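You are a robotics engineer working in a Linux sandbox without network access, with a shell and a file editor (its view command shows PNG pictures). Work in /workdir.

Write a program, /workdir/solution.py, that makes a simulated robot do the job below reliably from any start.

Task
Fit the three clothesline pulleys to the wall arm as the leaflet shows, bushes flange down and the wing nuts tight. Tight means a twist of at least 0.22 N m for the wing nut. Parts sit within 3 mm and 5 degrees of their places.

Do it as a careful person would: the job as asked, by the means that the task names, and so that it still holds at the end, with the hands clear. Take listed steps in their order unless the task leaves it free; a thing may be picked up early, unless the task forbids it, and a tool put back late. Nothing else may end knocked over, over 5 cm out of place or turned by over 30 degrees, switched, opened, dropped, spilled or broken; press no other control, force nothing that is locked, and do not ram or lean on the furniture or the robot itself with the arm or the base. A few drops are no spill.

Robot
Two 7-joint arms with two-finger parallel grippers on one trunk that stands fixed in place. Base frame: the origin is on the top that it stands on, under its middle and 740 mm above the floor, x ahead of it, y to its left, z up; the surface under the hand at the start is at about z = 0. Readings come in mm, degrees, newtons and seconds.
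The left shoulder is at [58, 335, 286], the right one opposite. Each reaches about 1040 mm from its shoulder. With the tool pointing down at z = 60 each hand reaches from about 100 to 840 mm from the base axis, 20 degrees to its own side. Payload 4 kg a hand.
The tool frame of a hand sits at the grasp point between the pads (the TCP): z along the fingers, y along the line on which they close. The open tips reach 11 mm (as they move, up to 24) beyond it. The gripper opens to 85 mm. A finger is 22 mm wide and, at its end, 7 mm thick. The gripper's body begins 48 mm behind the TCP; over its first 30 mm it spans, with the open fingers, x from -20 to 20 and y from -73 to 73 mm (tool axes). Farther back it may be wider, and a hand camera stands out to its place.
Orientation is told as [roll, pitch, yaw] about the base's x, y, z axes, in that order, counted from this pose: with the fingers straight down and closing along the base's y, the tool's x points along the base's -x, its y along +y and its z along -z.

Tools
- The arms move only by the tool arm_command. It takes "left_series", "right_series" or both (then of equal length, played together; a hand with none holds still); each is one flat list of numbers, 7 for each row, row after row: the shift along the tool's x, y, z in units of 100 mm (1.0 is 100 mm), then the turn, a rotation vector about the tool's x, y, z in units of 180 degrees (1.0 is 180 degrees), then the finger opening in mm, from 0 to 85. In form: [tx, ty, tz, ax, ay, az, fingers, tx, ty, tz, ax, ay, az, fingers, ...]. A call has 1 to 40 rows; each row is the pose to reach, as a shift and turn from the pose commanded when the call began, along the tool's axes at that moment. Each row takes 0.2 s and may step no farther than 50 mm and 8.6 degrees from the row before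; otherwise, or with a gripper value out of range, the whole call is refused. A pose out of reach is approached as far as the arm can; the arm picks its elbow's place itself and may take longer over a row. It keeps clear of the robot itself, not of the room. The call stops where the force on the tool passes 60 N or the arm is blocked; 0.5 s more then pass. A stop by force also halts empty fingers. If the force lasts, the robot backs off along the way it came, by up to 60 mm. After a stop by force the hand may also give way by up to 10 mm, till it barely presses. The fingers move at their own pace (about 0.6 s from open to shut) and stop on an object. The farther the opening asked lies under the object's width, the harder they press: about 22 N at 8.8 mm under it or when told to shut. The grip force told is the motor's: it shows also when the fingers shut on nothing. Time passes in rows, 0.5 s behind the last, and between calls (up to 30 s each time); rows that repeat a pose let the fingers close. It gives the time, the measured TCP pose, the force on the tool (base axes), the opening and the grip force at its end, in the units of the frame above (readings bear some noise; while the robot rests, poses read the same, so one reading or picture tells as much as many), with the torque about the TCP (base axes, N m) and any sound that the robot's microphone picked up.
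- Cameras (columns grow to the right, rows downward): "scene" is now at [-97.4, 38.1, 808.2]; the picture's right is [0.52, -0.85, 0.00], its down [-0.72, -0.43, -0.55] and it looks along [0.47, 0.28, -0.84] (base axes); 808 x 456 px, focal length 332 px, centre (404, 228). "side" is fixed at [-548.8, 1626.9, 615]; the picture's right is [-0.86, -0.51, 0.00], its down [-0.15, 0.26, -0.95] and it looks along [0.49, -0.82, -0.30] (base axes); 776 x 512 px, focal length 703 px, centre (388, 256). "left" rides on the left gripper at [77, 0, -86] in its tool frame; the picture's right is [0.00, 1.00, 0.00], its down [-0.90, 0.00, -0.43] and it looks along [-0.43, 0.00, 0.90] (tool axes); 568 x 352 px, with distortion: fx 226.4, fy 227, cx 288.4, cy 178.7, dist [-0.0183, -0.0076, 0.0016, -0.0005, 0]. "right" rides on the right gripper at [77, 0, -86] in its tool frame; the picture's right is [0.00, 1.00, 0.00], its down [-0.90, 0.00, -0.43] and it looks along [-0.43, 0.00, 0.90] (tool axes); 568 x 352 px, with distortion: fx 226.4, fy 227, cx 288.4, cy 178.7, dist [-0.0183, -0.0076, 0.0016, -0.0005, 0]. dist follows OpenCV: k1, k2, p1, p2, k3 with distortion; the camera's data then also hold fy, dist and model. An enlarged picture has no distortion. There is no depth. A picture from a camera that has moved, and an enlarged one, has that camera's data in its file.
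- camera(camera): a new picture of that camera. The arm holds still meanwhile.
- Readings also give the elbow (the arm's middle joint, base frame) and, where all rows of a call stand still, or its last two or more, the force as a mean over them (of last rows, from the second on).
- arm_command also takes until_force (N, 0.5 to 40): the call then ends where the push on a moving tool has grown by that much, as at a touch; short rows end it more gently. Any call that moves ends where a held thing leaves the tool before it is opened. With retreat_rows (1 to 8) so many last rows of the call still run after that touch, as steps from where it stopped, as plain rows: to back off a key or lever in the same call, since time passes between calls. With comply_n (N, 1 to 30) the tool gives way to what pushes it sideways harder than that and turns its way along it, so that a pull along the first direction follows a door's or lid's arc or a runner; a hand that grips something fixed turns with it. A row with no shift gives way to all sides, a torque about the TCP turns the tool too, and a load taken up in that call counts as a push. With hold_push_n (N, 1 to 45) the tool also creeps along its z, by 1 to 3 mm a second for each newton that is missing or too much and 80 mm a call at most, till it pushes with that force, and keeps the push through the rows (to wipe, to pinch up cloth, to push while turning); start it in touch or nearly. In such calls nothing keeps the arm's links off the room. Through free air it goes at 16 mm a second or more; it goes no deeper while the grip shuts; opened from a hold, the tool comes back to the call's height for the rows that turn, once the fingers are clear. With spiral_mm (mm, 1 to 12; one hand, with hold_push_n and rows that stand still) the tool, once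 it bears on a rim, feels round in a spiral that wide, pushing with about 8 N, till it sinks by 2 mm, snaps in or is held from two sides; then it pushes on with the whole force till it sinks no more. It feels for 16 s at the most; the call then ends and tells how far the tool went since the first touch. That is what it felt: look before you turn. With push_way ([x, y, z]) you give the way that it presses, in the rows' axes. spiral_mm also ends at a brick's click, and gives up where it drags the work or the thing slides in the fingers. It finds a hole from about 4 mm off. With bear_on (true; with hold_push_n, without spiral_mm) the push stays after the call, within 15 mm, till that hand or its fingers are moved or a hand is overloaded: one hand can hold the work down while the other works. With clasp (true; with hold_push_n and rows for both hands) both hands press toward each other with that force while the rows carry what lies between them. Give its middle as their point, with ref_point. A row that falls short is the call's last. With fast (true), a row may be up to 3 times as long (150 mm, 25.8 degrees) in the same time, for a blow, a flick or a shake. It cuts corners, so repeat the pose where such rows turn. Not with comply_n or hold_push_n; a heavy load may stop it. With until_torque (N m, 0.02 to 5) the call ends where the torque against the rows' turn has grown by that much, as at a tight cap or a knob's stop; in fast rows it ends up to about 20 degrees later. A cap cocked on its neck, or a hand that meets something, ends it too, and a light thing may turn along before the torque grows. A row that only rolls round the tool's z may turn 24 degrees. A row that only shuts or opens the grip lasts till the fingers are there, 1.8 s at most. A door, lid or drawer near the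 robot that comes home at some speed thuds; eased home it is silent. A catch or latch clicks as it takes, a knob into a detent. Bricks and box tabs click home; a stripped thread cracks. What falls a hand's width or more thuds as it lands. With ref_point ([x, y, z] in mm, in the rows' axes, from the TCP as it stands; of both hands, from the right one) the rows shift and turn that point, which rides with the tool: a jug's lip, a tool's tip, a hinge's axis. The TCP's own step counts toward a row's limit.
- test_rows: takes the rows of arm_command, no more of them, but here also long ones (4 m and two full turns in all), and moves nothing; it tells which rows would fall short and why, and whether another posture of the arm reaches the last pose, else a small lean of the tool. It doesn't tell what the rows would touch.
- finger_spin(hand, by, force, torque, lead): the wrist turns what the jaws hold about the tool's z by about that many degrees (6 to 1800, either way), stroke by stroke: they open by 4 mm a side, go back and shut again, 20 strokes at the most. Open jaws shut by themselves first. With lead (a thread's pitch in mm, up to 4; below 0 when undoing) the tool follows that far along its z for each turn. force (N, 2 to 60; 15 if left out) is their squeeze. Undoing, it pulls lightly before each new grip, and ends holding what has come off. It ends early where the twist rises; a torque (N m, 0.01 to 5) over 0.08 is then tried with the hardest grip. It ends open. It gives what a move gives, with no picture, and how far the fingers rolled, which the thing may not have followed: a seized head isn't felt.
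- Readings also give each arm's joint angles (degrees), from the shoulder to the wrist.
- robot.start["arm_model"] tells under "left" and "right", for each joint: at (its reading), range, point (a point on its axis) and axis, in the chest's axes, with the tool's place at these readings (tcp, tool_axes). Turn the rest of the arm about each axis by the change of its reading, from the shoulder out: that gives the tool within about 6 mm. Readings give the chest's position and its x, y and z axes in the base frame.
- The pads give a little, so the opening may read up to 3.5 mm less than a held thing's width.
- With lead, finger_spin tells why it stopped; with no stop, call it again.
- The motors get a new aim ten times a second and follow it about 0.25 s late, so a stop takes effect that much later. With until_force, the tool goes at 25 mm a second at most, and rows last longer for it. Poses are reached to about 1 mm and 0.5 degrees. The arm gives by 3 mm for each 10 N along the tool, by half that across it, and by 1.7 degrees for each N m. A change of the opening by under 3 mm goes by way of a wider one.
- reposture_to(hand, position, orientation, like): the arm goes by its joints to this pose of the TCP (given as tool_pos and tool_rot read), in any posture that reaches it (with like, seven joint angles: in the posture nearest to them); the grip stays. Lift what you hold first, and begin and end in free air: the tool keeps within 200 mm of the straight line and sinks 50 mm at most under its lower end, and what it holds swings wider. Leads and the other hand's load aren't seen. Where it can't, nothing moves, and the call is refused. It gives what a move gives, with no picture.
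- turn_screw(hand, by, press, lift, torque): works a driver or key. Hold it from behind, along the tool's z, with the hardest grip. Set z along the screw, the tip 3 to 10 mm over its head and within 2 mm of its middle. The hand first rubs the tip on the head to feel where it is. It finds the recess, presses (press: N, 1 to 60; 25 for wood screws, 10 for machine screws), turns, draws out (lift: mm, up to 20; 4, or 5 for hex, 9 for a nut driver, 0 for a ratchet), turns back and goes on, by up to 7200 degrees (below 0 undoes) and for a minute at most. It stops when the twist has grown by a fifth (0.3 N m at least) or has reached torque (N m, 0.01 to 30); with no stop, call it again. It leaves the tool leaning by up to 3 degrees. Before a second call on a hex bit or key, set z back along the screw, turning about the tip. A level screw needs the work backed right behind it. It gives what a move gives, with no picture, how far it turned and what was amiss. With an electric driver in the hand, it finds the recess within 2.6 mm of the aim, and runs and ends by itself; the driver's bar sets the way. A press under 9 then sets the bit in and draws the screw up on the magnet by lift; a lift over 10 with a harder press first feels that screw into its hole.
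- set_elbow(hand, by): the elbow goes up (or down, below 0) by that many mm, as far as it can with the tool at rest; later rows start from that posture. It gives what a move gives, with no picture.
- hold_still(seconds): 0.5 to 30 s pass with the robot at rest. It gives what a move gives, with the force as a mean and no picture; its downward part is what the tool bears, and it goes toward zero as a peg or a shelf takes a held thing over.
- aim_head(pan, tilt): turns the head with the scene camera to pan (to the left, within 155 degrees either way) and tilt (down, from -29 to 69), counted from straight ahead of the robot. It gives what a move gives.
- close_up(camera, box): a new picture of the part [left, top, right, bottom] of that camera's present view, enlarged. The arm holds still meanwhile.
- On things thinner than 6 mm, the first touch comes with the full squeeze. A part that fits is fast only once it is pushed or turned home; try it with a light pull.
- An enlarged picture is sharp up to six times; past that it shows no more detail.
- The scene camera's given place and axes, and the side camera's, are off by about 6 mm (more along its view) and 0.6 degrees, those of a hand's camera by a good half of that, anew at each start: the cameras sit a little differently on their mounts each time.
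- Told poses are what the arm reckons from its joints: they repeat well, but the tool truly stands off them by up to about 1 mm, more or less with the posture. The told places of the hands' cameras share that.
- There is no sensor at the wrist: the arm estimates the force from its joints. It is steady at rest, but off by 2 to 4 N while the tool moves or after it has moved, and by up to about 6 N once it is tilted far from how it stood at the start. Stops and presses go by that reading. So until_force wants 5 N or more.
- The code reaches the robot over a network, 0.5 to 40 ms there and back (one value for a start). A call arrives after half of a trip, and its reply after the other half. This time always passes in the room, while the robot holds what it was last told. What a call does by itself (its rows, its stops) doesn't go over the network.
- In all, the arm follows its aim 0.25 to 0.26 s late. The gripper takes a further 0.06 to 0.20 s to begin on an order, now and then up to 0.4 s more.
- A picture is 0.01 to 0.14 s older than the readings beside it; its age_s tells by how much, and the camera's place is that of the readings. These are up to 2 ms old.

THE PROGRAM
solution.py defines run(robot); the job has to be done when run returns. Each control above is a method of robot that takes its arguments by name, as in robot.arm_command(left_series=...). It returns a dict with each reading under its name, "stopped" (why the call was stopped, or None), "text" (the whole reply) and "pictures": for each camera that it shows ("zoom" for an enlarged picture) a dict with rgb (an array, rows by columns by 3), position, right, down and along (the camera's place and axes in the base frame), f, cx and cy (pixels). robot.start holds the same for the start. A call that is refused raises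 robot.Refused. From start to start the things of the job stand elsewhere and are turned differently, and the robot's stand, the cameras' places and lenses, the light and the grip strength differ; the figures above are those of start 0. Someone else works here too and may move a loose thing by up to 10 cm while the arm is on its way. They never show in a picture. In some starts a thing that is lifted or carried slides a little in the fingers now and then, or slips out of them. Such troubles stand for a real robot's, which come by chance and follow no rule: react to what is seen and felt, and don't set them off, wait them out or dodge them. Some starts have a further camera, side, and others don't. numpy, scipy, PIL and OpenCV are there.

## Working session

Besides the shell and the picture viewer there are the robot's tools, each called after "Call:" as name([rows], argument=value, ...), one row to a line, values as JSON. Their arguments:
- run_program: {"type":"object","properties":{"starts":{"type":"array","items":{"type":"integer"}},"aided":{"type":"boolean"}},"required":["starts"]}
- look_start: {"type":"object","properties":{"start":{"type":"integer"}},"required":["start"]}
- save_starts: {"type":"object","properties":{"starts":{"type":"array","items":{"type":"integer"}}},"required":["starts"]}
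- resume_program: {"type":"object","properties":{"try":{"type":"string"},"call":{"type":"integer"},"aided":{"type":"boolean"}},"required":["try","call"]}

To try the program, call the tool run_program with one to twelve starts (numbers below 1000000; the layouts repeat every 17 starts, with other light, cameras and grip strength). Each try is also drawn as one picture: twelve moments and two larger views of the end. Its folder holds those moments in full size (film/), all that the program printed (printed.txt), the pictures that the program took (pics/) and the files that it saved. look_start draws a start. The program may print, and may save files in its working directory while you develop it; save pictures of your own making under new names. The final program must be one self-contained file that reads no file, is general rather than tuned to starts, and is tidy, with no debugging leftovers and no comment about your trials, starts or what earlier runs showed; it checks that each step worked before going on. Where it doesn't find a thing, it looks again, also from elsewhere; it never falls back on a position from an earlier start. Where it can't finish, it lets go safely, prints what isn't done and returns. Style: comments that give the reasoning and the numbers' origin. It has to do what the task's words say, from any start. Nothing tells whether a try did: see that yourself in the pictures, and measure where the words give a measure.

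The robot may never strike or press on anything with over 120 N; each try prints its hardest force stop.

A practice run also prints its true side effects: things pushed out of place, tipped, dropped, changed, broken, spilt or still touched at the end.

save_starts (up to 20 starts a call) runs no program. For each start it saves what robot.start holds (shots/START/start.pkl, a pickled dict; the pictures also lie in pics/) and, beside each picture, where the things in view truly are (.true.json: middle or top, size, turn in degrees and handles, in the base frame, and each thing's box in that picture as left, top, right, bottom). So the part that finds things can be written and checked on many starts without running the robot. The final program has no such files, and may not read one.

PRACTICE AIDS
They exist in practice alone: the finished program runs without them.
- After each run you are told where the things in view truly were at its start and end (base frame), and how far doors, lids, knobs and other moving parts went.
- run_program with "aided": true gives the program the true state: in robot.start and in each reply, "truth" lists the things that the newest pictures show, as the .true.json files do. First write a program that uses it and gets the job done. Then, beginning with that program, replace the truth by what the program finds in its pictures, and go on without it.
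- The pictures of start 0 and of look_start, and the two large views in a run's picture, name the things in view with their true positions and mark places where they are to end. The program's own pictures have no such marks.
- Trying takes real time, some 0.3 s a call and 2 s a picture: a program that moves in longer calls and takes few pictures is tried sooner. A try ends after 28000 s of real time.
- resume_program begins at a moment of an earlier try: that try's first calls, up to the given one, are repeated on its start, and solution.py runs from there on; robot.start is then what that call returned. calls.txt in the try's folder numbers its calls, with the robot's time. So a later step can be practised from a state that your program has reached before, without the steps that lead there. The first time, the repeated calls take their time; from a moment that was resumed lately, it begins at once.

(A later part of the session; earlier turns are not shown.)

```bash
cd /workdir && cat src/40_body.py src/50_world.py
```

```text
# ---------------------------------------------------------------------------
# The robot's body: joint angles for a pose, and the room that an arm takes up.
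# ---------------------------------------------------------------------------

# From robot.start["arm_model"], without the joints' sideways offsets of about 10 mm. That is
# close enough to judge reach and clearance; the robot itself finds the exact angles.
SHOULDERS = {"left": np.array([60.0, 330.0, 286.0]), "right": np.array([60.0, -330.0, 286.0])}
UPPER_ARM, FOREARM, WRIST_TO_TCP = 420.8, 314.3, 309.5
JOINT_SENSE = {"left": np.array([-1, 1, 1, 1, 1, 1, 1]), "right": np.array([1, 1, -1, 1, -1, 1, -1])}
# Well inside the joints' ranges, so that the small moves at a pose meet no limit.
JOINTS_LOW = np.array([-160, -100, -150, 22, -150, 12, -145])
JOINTS_HIGH = np.array([160, 100, 150, 142, 150, 110, 145])
PAD_HALF_WIDTH, FINGER_THICKNESS = 11.0, 7.0
FINGER_SPARE = 14.0  # the fingers open this much wider than what they take or leave
LINK_BALLS = 16  # so many of an arm's balls stand for its two long links; the hand's follow


def frames(positions, axes):
    poses = np.tile(np.eye(4), (len(positions), 1, 1))
    poses[:, :3, 3], poses[:, :3, :3] = positions, axes
    return poses


def swing(about_z, about_y):
    return Rotation.from_euler("ZY", np.c_[about_z, about_y], degrees=True).as_matrix()


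def bearings(vectors):
    """The two angles of the swing that turns z onto each unit vector."""
    return heading(vectors.T), np.degrees(np.arccos(np.clip(vectors[:, 2], -1, 1)))


def arm_at(hand, joints):
    """The elbow's places and the tool's poses for rows of joint angles."""
    angle = (joints * JOINT_SENSE[hand]).T
    upper = swing(angle[0], angle[1])
    fore = upper @ swing(angle[2], angle[3])
    tool = fore @ swing(angle[4], angle[5]) @ swing(angle[6] + 180, 0 * angle[6])
    elbows = SHOULDERS[hand] + UPPER_ARM * upper[:, :, 2]
    return elbows, frames(elbows + FOREARM * fore[:, :, 2] + WRIST_TO_TCP * tool[:, :, 2], tool)


def joints_for(hand, poses, swivel=0.0):
    """Joint angles for each tool pose, with the elbow swung by swivel from straight up."""
    reach = poses[:, :3, 3] - WRIST_TO_TCP * poses[:, :3, 2] - SHOULDERS[hand]
    distance, way = length(reach)[:, None], unit(reach)
    along = np.clip((UPPER_ARM ** 2 - FOREARM ** 2 + distance ** 2) / (2 * distance), -UPPER_ARM, UPPER_ARM)
    up = unit(Z - way * way[:, 2:])
    aside = np.cos(np.radians(swivel)) * up + np.sin(np.radians(swivel)) * np.cross(way, up)
    elbows = way * along + aside * np.sqrt(UPPER_ARM ** 2 - along ** 2)
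    angles, axes = [], np.eye(3)[None]
    for link in (unit(elbows), unit(reach - elbows), poses[:, :3, 2]):
        angles += bearings((link[:, None] @ axes)[:, 0])
        if len(angles) == 2:
            # An elbow behind the shoulder leans back, rather than the arm turning round.
            behind = (elbows[:, :2] * way[:, :2]).sum(1) < 0
            angles = [wrapped(angles[0] + 180 * behind), np.where(behind, -angles[1], angles[1])]
        axes = axes @ swing(*angles[-2:])
    angles.append(heading(-(poses[:, None, :3, 0] @ axes)[:, 0].T))
    return np.transpose(angles) * JOINT_SENSE[hand]


def in_range(joints):
    return np.all((joints >= JOINTS_LOW) & (joints <= JOINTS_HIGH), -1)


def tip_reach(opening):
    """How far the finger tips stand beyond the TCP: 11 mm when open, 24 when shut.

    Between these they move on the arc of their links, which are 57 mm long.
    """
    return 11 + (np.sqrt(57.15 ** 2 - (opening / 2 - 4.9) ** 2) - 43) * 13 / 14.1


def balls_along(start, end, radius):
    """Balls (x, y, z, radius) that fill a rod."""
    count = 2 + int(length(np.subtract(end, start)) / radius)
    return np.c_[np.linspace(start, end, count), np.full(count, radius)]


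@lru_cache(64)
def hand_balls(opening):
    """The hand in its tool frame: the told sizes, and beyond them what the cameras show."""
    tip, gap = tip_reach(opening), opening / 2
    rods = [((0, 0, -85), (0, 0, -140), 40), ((0, 0, -170), (0, 0, -WRIST_TO_TCP), 48),
            ((76, 0, -92), (45, 0, -125), 24), ((-38, 0, -88), (-38, 0, -120), 22),
            ((55, -28, -175), (55, 28, -175), 26)]
    for side in (-1, 1):
        rods += [((-7, side * (gap + 4), tip - z), (7, side * (gap + 4), tip - z), 4) for z in (4, 11)]
        rods += [((-5, side * (gap + 6), tip - z), (5, side * (gap + 6), tip - z), 7) for z in (21, 32)]
        rods += [((0, side * (gap + 12), tip - 48), (0, side * (36 + gap * 0.4), -72), 17)]
    return np.vstack([balls_along(*rod) for rod in rods])


def arm_balls(hand, elbows, poses, carried):
    """For each posture, the balls of both long links and those carried in the tool's frame."""
    share = np.linspace(0, 1, LINK_BALLS // 2)[:, None]
    wrists = poses[:, :3, 3] - WRIST_TO_TCP * poses[:, :3, 2]
    links = [a[:, None] + (b - a)[:, None] * share for a, b in ((SHOULDERS[hand][None], elbows), (elbows, wrists))]
    tool = carried[:, :3] @ poses[:, :3, :3].transpose(0, 2, 1) + poses[:, None, :3, 3]
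    radii = np.r_[np.full(LINK_BALLS, 54.0), carried[:, 3]]
    return np.dstack([np.hstack(links + [tool]), np.tile(radii, (len(poses), 1))])


def pedestal_balls(hand):
    return balls_along(SHOULDERS[hand] * (1, 1, 0), SHOULDERS[hand], 52)


# The mast stands at the origin on a round foot with a bracket, and leans back to the head.
MAST_BALLS = np.vstack([balls_along((0, 0, 0), (0, 0, 40), 56), balls_along((-100, 0, 85), (62, 0, 85), 32),
                        balls_along((-15, 0, 100), (-170, 0, 760), 28), [(-165, 0, 850, 100)]])


# ---------------------------------------------------------------------------
# What is known of the things on the table, and how near the robot comes to them.
# ---------------------------------------------------------------------------


# A way to hold a part: its width across the pads, the points between them that they should
# cover, the turn of the line on which they close from the part's y, and the height in the
# part's frame that the fingers stay above.
Hold = namedtuple("Hold", "width touch yaw floor_z", defaults=(0, -np.inf))


@dataclass(frozen=True, eq=False)
class Kind:
    name: str
    shape: Shape
    half: tuple      # the half sizes of its footprint along x and y, inside the rounding
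    rounding: float
    height: float
    period: float    # the turn about its bore that leaves it the same; 0 if it is round
    seat_z: float    # the height of its base when it has been put on its stud
    holds: tuple     # the first is the usual one, the others serve where it lies awkwardly
    rests: tuple     # its axes as it can lie on a table: upright, on its side, and in other ways

    def yaws(self):
        """The turns about its bore that leave it the same."""
        return np.arange(0, 360, self.period or 15)

    def radius(self):
        return np.hypot(*self.half) + self.rounding

    def turns(self, angle):
        """The turn about the upright that a search has to cover."""
        return [angle * Z] if self.period else []

    def lying(self, axes, place):
        """Its pose on the table with these axes, and with its middle over the place."""
        return frame((*(place - axes @ self.shape.middle)[:2], -(self.shape.corners @ axes[2]).min()), axes)

    def balls(self):
        radius = min(self.half) + self.rounding
        end = Y * (max(self.half) + self.rounding - radius)
        return np.vstack([balls_along(z * Z - end, z * Z + end, radius)
                          for z in (min(radius, self.height / 2), max(self.height - radius, self.height / 2))])

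    def grip(self, hold, lean, ups=(Z,)):
        """The load of a hand that leans about its closing line; None if the pads would miss it.

        ups are the directions, in the part's frame, that point up where it is taken and left:
        the finger tips keep 1.5 mm off the table there, and the rest of the hand must clear it too.
        Short of that the pads cover the hold's points as well as may be, with up to 6 mm to spare.
        """
        axes = turn(hold.yaw * Z) @ turn(lean * Y) @ FINGERS_DOWN
        offsets = grid(0.5, 14 * X, 20 * Z)
        tips = np.mean(hold.touch, 0) + offsets @ axes.T
        outside = (hold.width + FINGER_SPARE) / 2 + FINGER_THICKNESS
        fingers = np.array(list(itertools.product((-PAD_HALF_WIDTH, PAD_HALF_WIDTH), (-outside, outside), (0, -35))))
        corners = tips[:, None] + fingers @ axes.T
        allowed = corners[..., 2].min(1) >= hold.floor_z
        tables = [(up, (self.shape.corners @ up).min()) for up in ups]
        for up, level in tables:
            allowed &= (corners @ up).min(1) >= level + 1.5 - 1e-6
        x, _, z = np.moveaxis((hold.touch - tips[:, None]) @ axes, -1, 0)
        cover = np.clip(np.minimum(PAD_HALF_WIDTH - np.abs(x), -z), 0, 6).mean(1) * allowed
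        best = np.argmax(cover - 0.02 * length(offsets))
        tool = frame(tips[best] - tip_reach(hold.width) * axes[:, 2], axes)
        hand = hand_balls(hold.width + FINGER_SPARE)
        if cover[best] < 1.5 or any((apply(tool, hand[:, :3]) @ up - hand[:, 3]).min() < level + 1 for up, level in tables):
            return None
        return Load(self, inverse(tool), hold.width)


def on_bore(*heights):
    return np.outer(heights, Z)


def tipped(angle, roll=0):
    """The axes of a part that is rolled about its bore and then tipped over."""
    return turn(angle * Y) @ turn(roll * Z)


# The flange lies on the deck and the sheave on the flange (3 mm); the guard's plate lies on the
# bush (24 mm). A nut first rests on the stud's chamfer. A bush is held by its barrel or flange,
# a sheave by both rims, a guard by its legs or across its plate, and a nut by its wing tips or
# hub. The rests are the faces of each shape's hull on which it would not topple.
BUSHES = Kind("bush", BUSH, (0, 0), 12, 24, 0, DECK_Z,
              (Hold(15, on_bore(13, 18, 23), floor_z=5), Hold(24, on_bore(1.5))),
              (tipped(0), tipped(103), tipped(180)))
SHEAVES = Kind("sheave", SHEAVE, (0, 0), 24, 18, 0, DECK_Z + 3, (Hold(48, on_bore(3, 16)),), (tipped(0), tipped(90)))
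GUARDS = Kind("guard", GUARD, (14, 31.5), 0, 36, 180, DECK_Z + 24 - 31.4,
              (Hold(63, grid(8, 8 * X, 8 * Z) * (0.6, 1, 1) + 26 * Z), Hold(28, grid(5, 5 * Y) + 33 * Z, yaw=90)),
              (tipped(0), tipped(90), tipped(180), tipped(90, 90)))
NUTS = Kind("wing nut", NUT, (0, 11), 10, 22, 180, STUD_TOP_Z - 2.5,
            (Hold(41, on_bore(14, 18)), Hold(18, on_bore(4, 9), yaw=90)),
            (tipped(0), tipped(120), tipped(100, 10), tipped(100, -10), tipped(49, 90)))
KINDS = (BUSHES, SHEAVES, GUARDS, NUTS)  # in the leaflet's order
NUT_TIGHT_Z = GUARDS.seat_z + GUARDS.height
PITCH = 1.25  # of the M8 studs

TABLE_HALF = (400, 700)
# The leaflet's board leans back by 145 mm over its height of 262 mm; its prop ends at 193 mm.
LEAFLET_HALF_WIDTH, LEAFLET_TOP, LEAFLET_DEPTH = 210, np.array([145.0, 0.0, 262.0]), 193
# Nothing that lies on the table, wherever it may be put, is higher than the wall plate.
CLUTTER_Z = 82
# How far off a camera may place a thing, from its told errors and its distance to the table.
HEAD_ERROR, HAND_ERROR = 45.0, 10.0


@dataclass(eq=False)
class Part:
    kind: Kind
    pose: np.ndarray

    def middle(self):
        return apply(self.pose, self.kind.shape.middle)

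    def stands(self):
        """Whether it stands upright on the table."""
        return tilt(self.pose) < 1 and self.pose[2, 3] < 1

    def screen(self):
        return self.kind.shape, self.pose

    def solid(self):
        (x, y), kind = self.kind.half, self.kind
        return solid(self.pose, (-x, x), (-y, y), (0, kind.height), kind.rounding)


@dataclass(eq=False)
class Load(Part):
    """A part in a hand, with its pose in the tool's frame."""
    width: float  # across the pads

    def opening(self):
        return self.width + FINGER_SPARE


Solid = namedtuple("Solid", "pose half rounding")  # a box, widened all round its z by the rounding


def solid(pose, x_range, y_range, z_range, rounding=0.0):
    low, high = np.transpose([x_range, y_range, z_range])
    return Solid(pose @ frame((low + high) / 2), (high - low) / 2, rounding)


def points_in(box, margin=0.0):
    shares = np.array(list(itertools.product(np.linspace(-1, 1, 4), repeat=3)))
    return apply(box.pose, shares * (box.half + (box.rounding, box.rounding, 0) + margin))


def gaps(balls, solids):
    """The distance from each ball to the nearest solid; below 0 where it is in one."""
    nearest = np.full(balls.shape[:-1], np.inf)
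    for box in solids:
        x, y, z = np.moveaxis(np.abs(apply(inverse(box.pose), balls[..., :3])) - box.half, -1, 0)
        nearest = np.minimum(nearest, corner_gap(corner_gap(x, y) - box.rounding, z))
    return nearest - balls[..., 3]


def corner_gap(a, b):
    return np.hypot(np.maximum(a, 0), np.maximum(b, 0)) + np.minimum(np.maximum(a, b), 0)


def ball_gaps(balls, others):
    """The distance from each ball to the nearest of the other balls."""
    distances = cdist(balls[..., :3].reshape(-1, 3), others[:, :3]) - others[:, 3]
    return distances.min(1).reshape(balls.shape[:-1]) - balls[..., 3]


@dataclass
class World:
    table: np.ndarray = None    # its middle, with x toward the wall behind the leaflet
    leaflet: np.ndarray = None  # the middle of its lower edge, with x toward its back
    doubt: float = HEAD_ERROR   # how far off the leaflet may be
    wall_arm: np.ndarray = None
    wall_arm_sure: bool = False
    loose: list = field(default_factory=list)
    fitted: tuple = field(default_factory=lambda: ([], [], []))  # each stud's parts, in its frame
    unchecked: set = field(default_factory=set)                  # studs that may hold one part more
    tight: set = field(default_factory=set)

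    def stud(self, index, z=0.0):
        return self.wall_arm @ frame((STUD_X[index], 0, z))

    def stud_through(self, part):
        """The stud that the part is on, or None."""
        return next((index for index in range(3) if apart(self.stud(index), part.pose) < 10), None)

    def stack(self, index):
        return [Part(part.kind, self.stud(index) @ part.pose) for part in self.fitted[index]]

    def stacks(self):
        return [part for index in range(3) for part in self.stack(index)]

    def next_kind(self, index):
        return KINDS[len(self.fitted[index])]

    def lacking(self, kind):
        return [index for index, parts in enumerate(self.fitted) if len(parts) <= KINDS.index(kind)]

    def of_kind(self, kind):
        return [part for part in self.loose if part.kind is kind]

    def misses(self, kind):
        return len(self.of_kind(kind)) < len(self.lacking(kind))

    def leaflet_solids(self, margin=0.0):
        wide = (-LEAFLET_HALF_WIDTH - margin, LEAFLET_HALF_WIDTH + margin)
        board = self.leaflet @ frame(axes=turn(Y * angle_between(LEAFLET_TOP, Z)))
        return [solid(board, (-margin, 20), wide, (-margin, length(LEAFLET_TOP) + margin)),
                solid(self.leaflet, (LEAFLET_TOP[0] / 2, LEAFLET_DEPTH + margin), wide, (0, LEAFLET_TOP[2] / 2))]

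    def room_solids(self):
        """The leaflet, and the walls along the table's back and its right end."""
        far, (deep, wide) = 2000, np.subtract(TABLE_HALF, HEAD_ERROR)
        return self.leaflet_solids(self.doubt) + [solid(self.table, (deep, far), (-far, far), (0, far)),
                                                  solid(self.table, (-far, far), (-far, -wide), (0, far))]

    def wall_arm_solids(self, but_stud=None):
        """The deck first, then all that rises above it."""
        solids = [solid(self.wall_arm, (-180, 140), (-27, 27), (0, DECK_Z)),
                  solid(self.wall_arm, (-185, -180), (-45, 45), (0, 80))]
        for index in set(range(3)) - {but_stud}:
            solids += [solid(self.stud(index), (0, 0), (0, 0), (0, STUD_TOP_Z), 4)]
            solids += [part.solid() for part in self.stack(index)]
        return solids

    def clutter_solids(self, but_part=None, but_stud=None):
        return self.wall_arm_solids(but_stud) + [part.solid() for part in self.loose if part is not but_part]
```

```bash
cd /workdir && cat src/60_robot.py src/70_moves.py
```

```text
# ---------------------------------------------------------------------------
# The robot's controls: cameras and arms.
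# ---------------------------------------------------------------------------


class Trouble(Exception):
    """A step did not work out. The job looks again and tries anew."""


class Link:
    """Passes calls on to the robot and keeps the newest of each reading."""

    def __init__(self, robot):
        self.robot = robot
        self.readings = dict(robot.start)

    def call(self, control, **arguments):
        try:
            reply = getattr(self.robot, control)(**arguments)
        except self.robot.Refused as refusal:
            raise Trouble(f"{control} was refused: {refusal}") from refusal
        self.readings.update(reply)
        return reply


class HandCamera:
    """Takes enlarged pictures only, as these have no distortion."""

    def __init__(self, arm):
        self.arm = arm
        self.first = View(arm.link.robot.start["pictures"][arm.hand])
        self.on_hand = inverse(arm.pose()) @ self.first.told
        self.mounting = np.eye(4)
        self.calibrated = False

    def sight(self, tool_pose):
        return Sight(tool_pose @ self.on_hand @ self.mounting, self.first.f, self.first.centre, self.first.size)

    def cut(self, middle, zoom):
        """A picture of the view about this pixel. Beyond six times it would get no sharper."""
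        self.arm.settle()
        extent = np.round(self.first.size / np.clip(zoom, 1, 6))
        low = np.clip(np.round(middle - extent / 2), 0, self.first.size - extent)
        reply = self.arm.link.call("close_up", camera=self.arm.hand, box=[int(v) for v in (*low, *(low + extent))])
        return View(reply["pictures"]["zoom"], self.mounting)

    def whole(self):
        return self.cut(self.first.centre, 1)

    def around(self, point, radius):
        sight = self.sight(self.arm.pose())
        return self.cut(sight.project(point), sight.size[1] / (2 * radius * sight.pixels_per_mm(point)))


class Arm:
    def __init__(self, link, hand):
        self.link, self.hand = link, hand
        # Rows count from the pose last commanded, which the arm trails while it moves or presses.
        self.aim = self.pose()
        self.at_rest = True
        self.fingers = 85.0
        self.load = None
        self.camera = HandCamera(self)

    def reading(self, name):
        return np.array(self.link.readings[f"{self.hand}_{name}"], float)

    def pose(self):
        axes = Rotation.from_euler("xyz", self.reading("tool_rot"), degrees=True).as_matrix()
        return frame(self.reading("tool_pos"), axes @ FINGERS_DOWN)

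    def joints(self):
        return self.reading("joint angles")

    def opening(self):
        return float(self.reading("opening"))

    def carried_balls(self):
        return carried_balls(self.opening(), self.load)

    def balls(self):
        links = arm_balls(self.hand, self.reading("elbow")[None], self.pose()[None], self.carried_balls())
        return np.vstack([links[0], pedestal_balls(self.hand)])

    def held(self):
        """Its load, with its pose in the base frame."""
        return Part(self.load.kind, self.pose() @ self.load.pose)

    def finger_screen(self):
        """The fingers as a (shape, pose) that hides what lies behind them."""
        gap, tip = self.opening() / 2, tip_reach(self.opening())
        return Shape(*[block((-11.5, 11.5), sorted((side * (gap + 0.2), side * (gap + 9))), (tip - 60, tip + 0.5))
                       for side in (1, -1)]), self.pose()

    def settle(self):
        """Lets the arm come to rest, as a picture is a little older than the readings."""
        if not self.at_rest:
            self.link.call("hold_still", seconds=0.5)
            self.at_rest = True

    def has_lost_load(self):
        return self.load is not None and self.opening() < 3

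    def conclude(self, reply, goal, by_touch=False):
        """Notes where a move has left the arm; tells whether it ended early."""
        stopped = bool(reply["stopped"])
        # The arm keeps within 1 mm and 0.5 degrees of its aim, and gives 3 mm for each 10 N.
        error = inverse(goal) @ self.pose()
        short = length(error[:3, 3]) > 8 or length(turn_of(error[:3, :3])) > 4
        self.aim, self.at_rest = self.pose() if stopped or short else goal, False
        if self.has_lost_load():
            raise Trouble(f"the {self.load.kind.name} has left the {self.hand} hand")
        if (stopped and not by_touch) or (short and not stopped):
            raise Trouble(f"the {self.hand} arm did not get there: {reply['stopped'] or 'out of reach'}")
        return stopped

    def follow(self, poses, **feeling):
        """Runs a row for each pose; tells whether they ended early."""
        series = []
        for pose in poses:
            step = inverse(self.aim) @ pose
            series += [*step[:3, 3] / 100, *turn_of(step[:3, :3]) / 180, self.fingers]
        reply = self.link.call("arm_command", **{f"{self.hand}_series": [float(v) for v in series]}, **feeling)
        return self.conclude(reply, poses[-1], bool(feeling))

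    def move(self, *goals, stride=20.0, **feeling):
        """Goes straight from goal to goal, by stride mm and 8 degrees a row at the most."""
        poses = [self.aim]
        for goal in goals:
            start = poses[-1]
            step = inverse(start) @ goal
            shift, vector = step[:3, 3], turn_of(step[:3, :3])
            count = 1 + int(max(length(shift) / stride, length(vector) / 8))
            poses += [start @ frame(shift * k / count, turn(vector * k / count)) for k in range(1, count + 1)]
        return any(self.follow(poses[first:first + 40], **feeling) for first in range(1, len(poses), 40))

    def feel(self, *goals, stride=5.0):
        """Goes slowly; tells whether it touched something. The force reading errs by up to 4 N."""
        return self.move(*goals, stride=stride, until_force=9.0)

    def swing(self, pivot, angle):
        """Turns the hand about the upright through the pivot."""
        count = 1 + int(abs(angle) / 8)
        self.follow([turned_about(self.aim, pivot, Z * angle * k / count) for k in range(1, count + 1)])

    def roll(self, angle, **feeling):
        """Turns the hand about its own z; a positive angle tightens a nut."""
        # The last joint makes 70 degrees a second; beyond that the whole arm would swing along.
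        count = 1 + int(abs(angle) / 12)
        return self.follow([self.aim @ upright(0, 0, 0, angle * k / count) for k in range(1, count + 1)], **feeling)

    def set_fingers(self, opening):
        opening = min(opening, 85.0)
        if opening != self.fingers:
            self.fingers = opening
            self.follow([self.aim])

    def close_on(self, width):
        """Shuts the fingers; tells whether they hold that width. It reads up to 3.5 mm less."""
        self.set_fingers(0)
        return -4 < self.opening() - width < 2.5

    def reposture(self, goal, joints):
        angles = Rotation.from_matrix(goal[:3, :3] @ FINGERS_DOWN).as_euler("xyz", degrees=True)
        reply = self.link.call("reposture_to", hand=self.hand, position=goal[:3, 3].tolist(),
                               orientation=angles.tolist(), like=joints.tolist())
        self.conclude(reply, goal)


def carried_balls(opening, load):
    """The balls of a hand and of the part that it holds, in the tool's frame."""
    if not load:
        return hand_balls(opening)
    held = load.kind.balls()
    return np.vstack([hand_balls(opening), np.c_[apply(load.pose, held[:, :3]), held[:, 3]]])


# ---------------------------------------------------------------------------
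# Choosing postures, and getting the arms there without touching anything.
# ---------------------------------------------------------------------------

HOVER_Z = CLUTTER_Z + 14  # the lowest point of a hand and its load before and after each descent
JOINT_SPEED = 20.0        # degrees a second, in reposture_to
IMPOSSIBLE = 1e4          # the cost of what cannot be done
SWIVELS = (0, -30, 30)    # the elbow stays up unless it is in the way there
ROOM_GAP, ARM_GAP = 8.0, 20.0  # the least that is kept from what stands fixed, and from the other arm

# A checked way to work somewhere: the tool's pose there, the pose and joints from which it
# comes down, the balls that the arm passes through, and its drawbacks, counted as seconds.
Stance = namedtuple("Stance", "arm pose hover joints balls cost")


def hover_over(pose, carried):
    lowest = (apply(pose, carried[:, :3])[:, 2] - carried[:, 3]).min()
    return shifted(pose, Z * (HOVER_Z - lowest))


def descent(pose, carried, set_back=0.0):
    """The route straight down to a pose. Its hover may be set back from the camera's side."""
    above = hover_over(pose, carried)
    heights = np.linspace(0, above[2, 3] - pose[2, 3], 5)
    return [shifted(above, -set_back * np.cross(pose[:3, 1], -Z))] + [shifted(pose, z * Z) for z in heights]


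def airy_joints(hand, bearings, radii, heights, rolls):
    """Postures high over the table, with the elbow up and the fingers down."""
    cases = np.array(list(itertools.product(bearings, radii, heights, rolls)))
    poses = [upright(*SHOULDERS[hand][:2], height, bearing) @ frame(radius * X, turn(180 * Z) @ FINGERS_DOWN)
             for bearing, radius, height, _ in cases]
    joints = joints_for(hand, np.array(poses))
    joints[:, 6] = cases[:, 3]
    return joints[in_range(joints)]


def seconds(start, end):
    return np.abs(end - start).max(-1) / JOINT_SPEED


def alike(first, second):
    return first.arm is second.arm and np.abs(first.joints - second.joints).max() < 22


def cheapest(stances):
    return min((stance.cost for stance in stances), default=IMPOSSIBLE)


class Mover:
    def __init__(self, world, arms):
        self.world, self.arms = world, arms
        self.last = None    # the stance last gone to
        self.shunned = []   # stances at which, or on the way to which, something went wrong
        self.random = np.random.default_rng(0)

    def other(self, arm):
        return self.arms[1 - self.arms.index(arm)]

    def room_gaps(self, arm, balls):
        """For each posture's balls, how far they keep from all that is tall and stands fixed."""
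        # The other arm's shoulder stays where it is, however that arm makes room.
        other = self.other(arm).hand
        fixed = np.vstack([MAST_BALLS, pedestal_balls(other), [*SHOULDERS[other] + 20 * Z, 54 + ARM_GAP]])
        own = ball_gaps(balls[..., LINK_BALLS:, :], pedestal_balls(arm.hand)).min(-1)
        balls = balls[..., 2:, :]  # nor can its own shoulder keep farther off
        return np.minimum(np.minimum(gaps(balls, self.world.room_solids()), ball_gaps(balls, fixed)).min(-1), own)

    def stances(self, arm, routes, opening, clutter, load=None):
        """Checks routes. Each holds a hover pose, the working pose and others that are passed.

        The last joint cannot reach a span of 70 degrees, so poses that are turned by 60 at the
        most from one to the next prove that it can turn through them all.
        """
        if not routes:
            return []
        routes, found = np.array(routes), []
        carried, hand = carried_balls(opening, load), slice(LINK_BALLS, LINK_BALLS + len(hand_balls(opening)))
        for swivel in SWIVELS:
            joints = joints_for(arm.hand, routes.reshape(-1, 4, 4), swivel).reshape(len(routes), -1, 7)
            usable = np.flatnonzero(in_range(joints).all(1))
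            if not usable.size or any(stance.cost < 3 for stance in found):
                continue
            balls = arm_balls(arm.hand, *arm_at(arm.hand, joints[usable].reshape(-1, 7)), carried)
            over_table = (balls[:, hand, 2] - balls[:, hand, 3]).reshape(len(usable), -1).min(1)
            near = gaps(balls[:, hand], clutter).reshape(len(usable), -1).min(1)
            room = self.room_gaps(arm, balls).reshape(len(usable), -1).min(1)
            costs = np.maximum(12 - near, 0) + np.maximum(40 - room, 0) / 5 + abs(swivel) / 10
            for k in np.flatnonzero((over_table > 0) & (near > 1.5) & (room > ROOM_GAP)):
                hover, pose = routes[usable[k], :2]
                passed = balls.reshape(len(usable), -1, 4)[k]
                found.append(self.rated(Stance(arm, pose, hover, joints[usable[k], 0], passed, costs[k])))
        return found

    def airy_stances(self, arm, radii, rolls):
        joints = airy_joints(arm.hand, range(-150, 180, 25), radii, (220, 380), rolls)
        elbows, poses = arm_at(arm.hand, joints)
        balls = arm_balls(arm.hand, elbows, poses, arm.carried_balls())
        room = self.room_gaps(arm, balls)
        return [self.rated(Stance(arm, poses[k], poses[k], joints[k], balls[k], max(40 - room[k], 0) / 2))
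                for k in np.flatnonzero(room > ROOM_GAP)]

    def switch_cost(self, arm):
        """The arm that worked last mostly has to make room for the other."""
        return 7.0 if self.last and self.last.arm is not arm else 0.0

    def rated(self, stance):
        return stance._replace(cost=stance.cost + 15 * sum(alike(stance, old) for old in self.shunned))

    def effort(self, stance):
        return stance.cost + seconds(stance.arm.joints(), stance.joints) + self.switch_cost(stance.arm)

    def shun_last(self):
        if self.last:
            self.shunned.append(self.last)

    def spare_room(self, arm, joints, others, offsets=0.0):
        """For each posture, how much more than needed it keeps from room, other balls and clutter."""
        balls = arm_balls(arm.hand, *arm_at(arm.hand, joints), arm.carried_balls()) + offsets
        return np.array([self.room_gaps(arm, balls) - ROOM_GAP, ball_gaps(balls, others).min(1) - ARM_GAP,
                         (balls[..., 2] - balls[..., 3]).min(1) - CLUTTER_Z - 3])

    def route(self, stance, others, patience=0):
        """The quickest row of postures to the stance that avoids these balls; None if there is none.

        It passes through raised and airy postures and, with patience, through random ones near those.
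        """
        arm, postures = stance.arm, [stance.arm.joints(), stance.joints]
        between = []
        for joints, pose in zip(postures, (arm.pose(), stance.hover)):
            raised = np.array([shifted(pose, Z * rise) for rise in (60, 180)])
            bearings = heading(pose[:3, 3] - SHOULDERS[arm.hand]) + span(20, 20)
            between += [*(joints_for(arm.hand, raised, swivel) for swivel in SWIVELS),
                        airy_joints(arm.hand, bearings, (280, 450), (220, 380), [np.clip(joints[6], -140, 140)])]
        between = np.vstack(between)
        between = np.vstack([between, self.random.normal(self.random.choice([*postures, *between], 150 * patience), 15)])
        between = between[in_range(between) & (self.spare_room(arm, between, others) >= 0).all(0)]
        postures = np.vstack([postures, between[:120]])
        model_error = np.r_[arm.pose()[:3, 3] - arm_at(arm.hand, postures[:1])[1][0, :3, 3], 0]

        @lru_cache(None)
        def is_free(first, second):
            # In reposture_to all joints turn evenly; 2.5 degrees are 35 mm at full reach.
            change = postures[second] - postures[first]
            share = np.linspace(0, 1, 4 + int(np.abs(change).max() / 2.5))[:, None]
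            joints = postures[first] + change * share
            spare = self.spare_room(arm, joints, others, (1 - share[:, None]) * model_error * (first == 0))
            # An arm that stands too near to something may leave, but come no nearer.
            allowed = np.minimum(spare[:, :1] - 2, 0) if first == 0 else 0
            # reposture_to refuses a way on which the tool sinks by 50 mm.
            heights = arm_at(arm.hand, joints)[1][:, 2, 3]
            return (spare >= allowed).all() and heights.min() > heights[[0, -1]].min() - 40

        times = 1 + seconds(postures[:, None], postures)
        for _ in range(1500):
            before, way = dijkstra(times, indices=0, return_predecessors=True)[1], [1]
            if before[1] < 0:
                break
            while way[0]:
                way.insert(0, before[way[0]])
            blocked = next((leg for leg in zip(way, way[1:]) if not is_free(*leg)), None)
            if blocked is None:
                return list(postures[way])
            times[blocked] = times[blocked[::-1]] = np.inf
        return None

    def run_route(self, arm, postures):
        for start, end in zip(postures, postures[1:]):
            # reposture_to refuses wide arcs: one of 75 degrees stays within its 200 mm.
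            count = 1 + int(np.abs(end - start)[:6].max() / 75)
            for joints in np.linspace(start, end, count + 1)[1:]:
                arm.reposture(arm_at(arm.hand, joints[None])[1][0], joints)

    def rise(self, arm):
        hover = hover_over(arm.aim, arm.carried_balls())
        if hover[2, 3] > arm.aim[2, 3] + 6:
            arm.move(hover, stride=12.0)

    def make_room(self, arm, stance):
        """Takes the arm well away from the other's stance; returns the other's route there, or None."""
        def drawback(parked):
            gap = ball_gaps(stance.balls, parked.balls)
            return self.effort(parked) - np.minimum(gap, 250).mean() / 20 - min(gap.min(), 100) / 5

        parkings = sorted((parked for parked in self.airy_stances(arm, (280, 400), [0])
                           if ball_gaps(stance.balls, parked.balls).min() > ARM_GAP), key=drawback)
        for patience in (0, 2):
            if self.route(stance, pedestal_balls(arm.hand), patience):
                for parked in parkings[:4] if patience else parkings:
                    away = self.route(parked, stance.arm.balls(), patience)
                    way = away and self.route(stance, parked.balls, patience)
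                    if way:
                        self.run_route(arm, away)
                        return way
        return None

    def travel(self, stances, drawback=None):
        """Goes to the hover of the best stance to which there is a way, and returns that stance."""
        for arm in self.arms:
            self.rise(arm)
        stances = sorted(stances, key=drawback or self.effort)
        for _ in range(5):
            if not stances:
                break
            self.last = stance = stances[0]
            other = self.other(stance.arm)
            wide_berth = other.balls() + (0, 0, 0, 2 * ARM_GAP)
            way = ball_gaps(stance.balls, wide_berth).min() > ARM_GAP and self.route(stance, wide_berth)
            way = way or self.make_room(other, stance)
            if way:
                self.run_route(stance.arm, way)
                return stance
            self.shun_last()
            stances = [rest for rest in stances if not alike(rest, stance)]
        raise Trouble("no posture with a free way to it reaches the place")

    def approach(self, stances, look):
        """Goes to one of stances() and looks, and again if that shows things to be elsewhere."""
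        found = stances()
        for _ in range(4):
            there = self.travel(found)
            look(there.arm)
            found = stances()
            # From this near, the hand can go on without a planned route.
            near = [stance for stance in found if alike(stance, there) and apart(stance.hover, there.hover) < 25]
            if near and min(map(self.effort, near)) < min(map(self.effort, found)) + 5:
                return min(near, key=self.effort)
        raise Trouble("the place is not where it is seen from afar")
```

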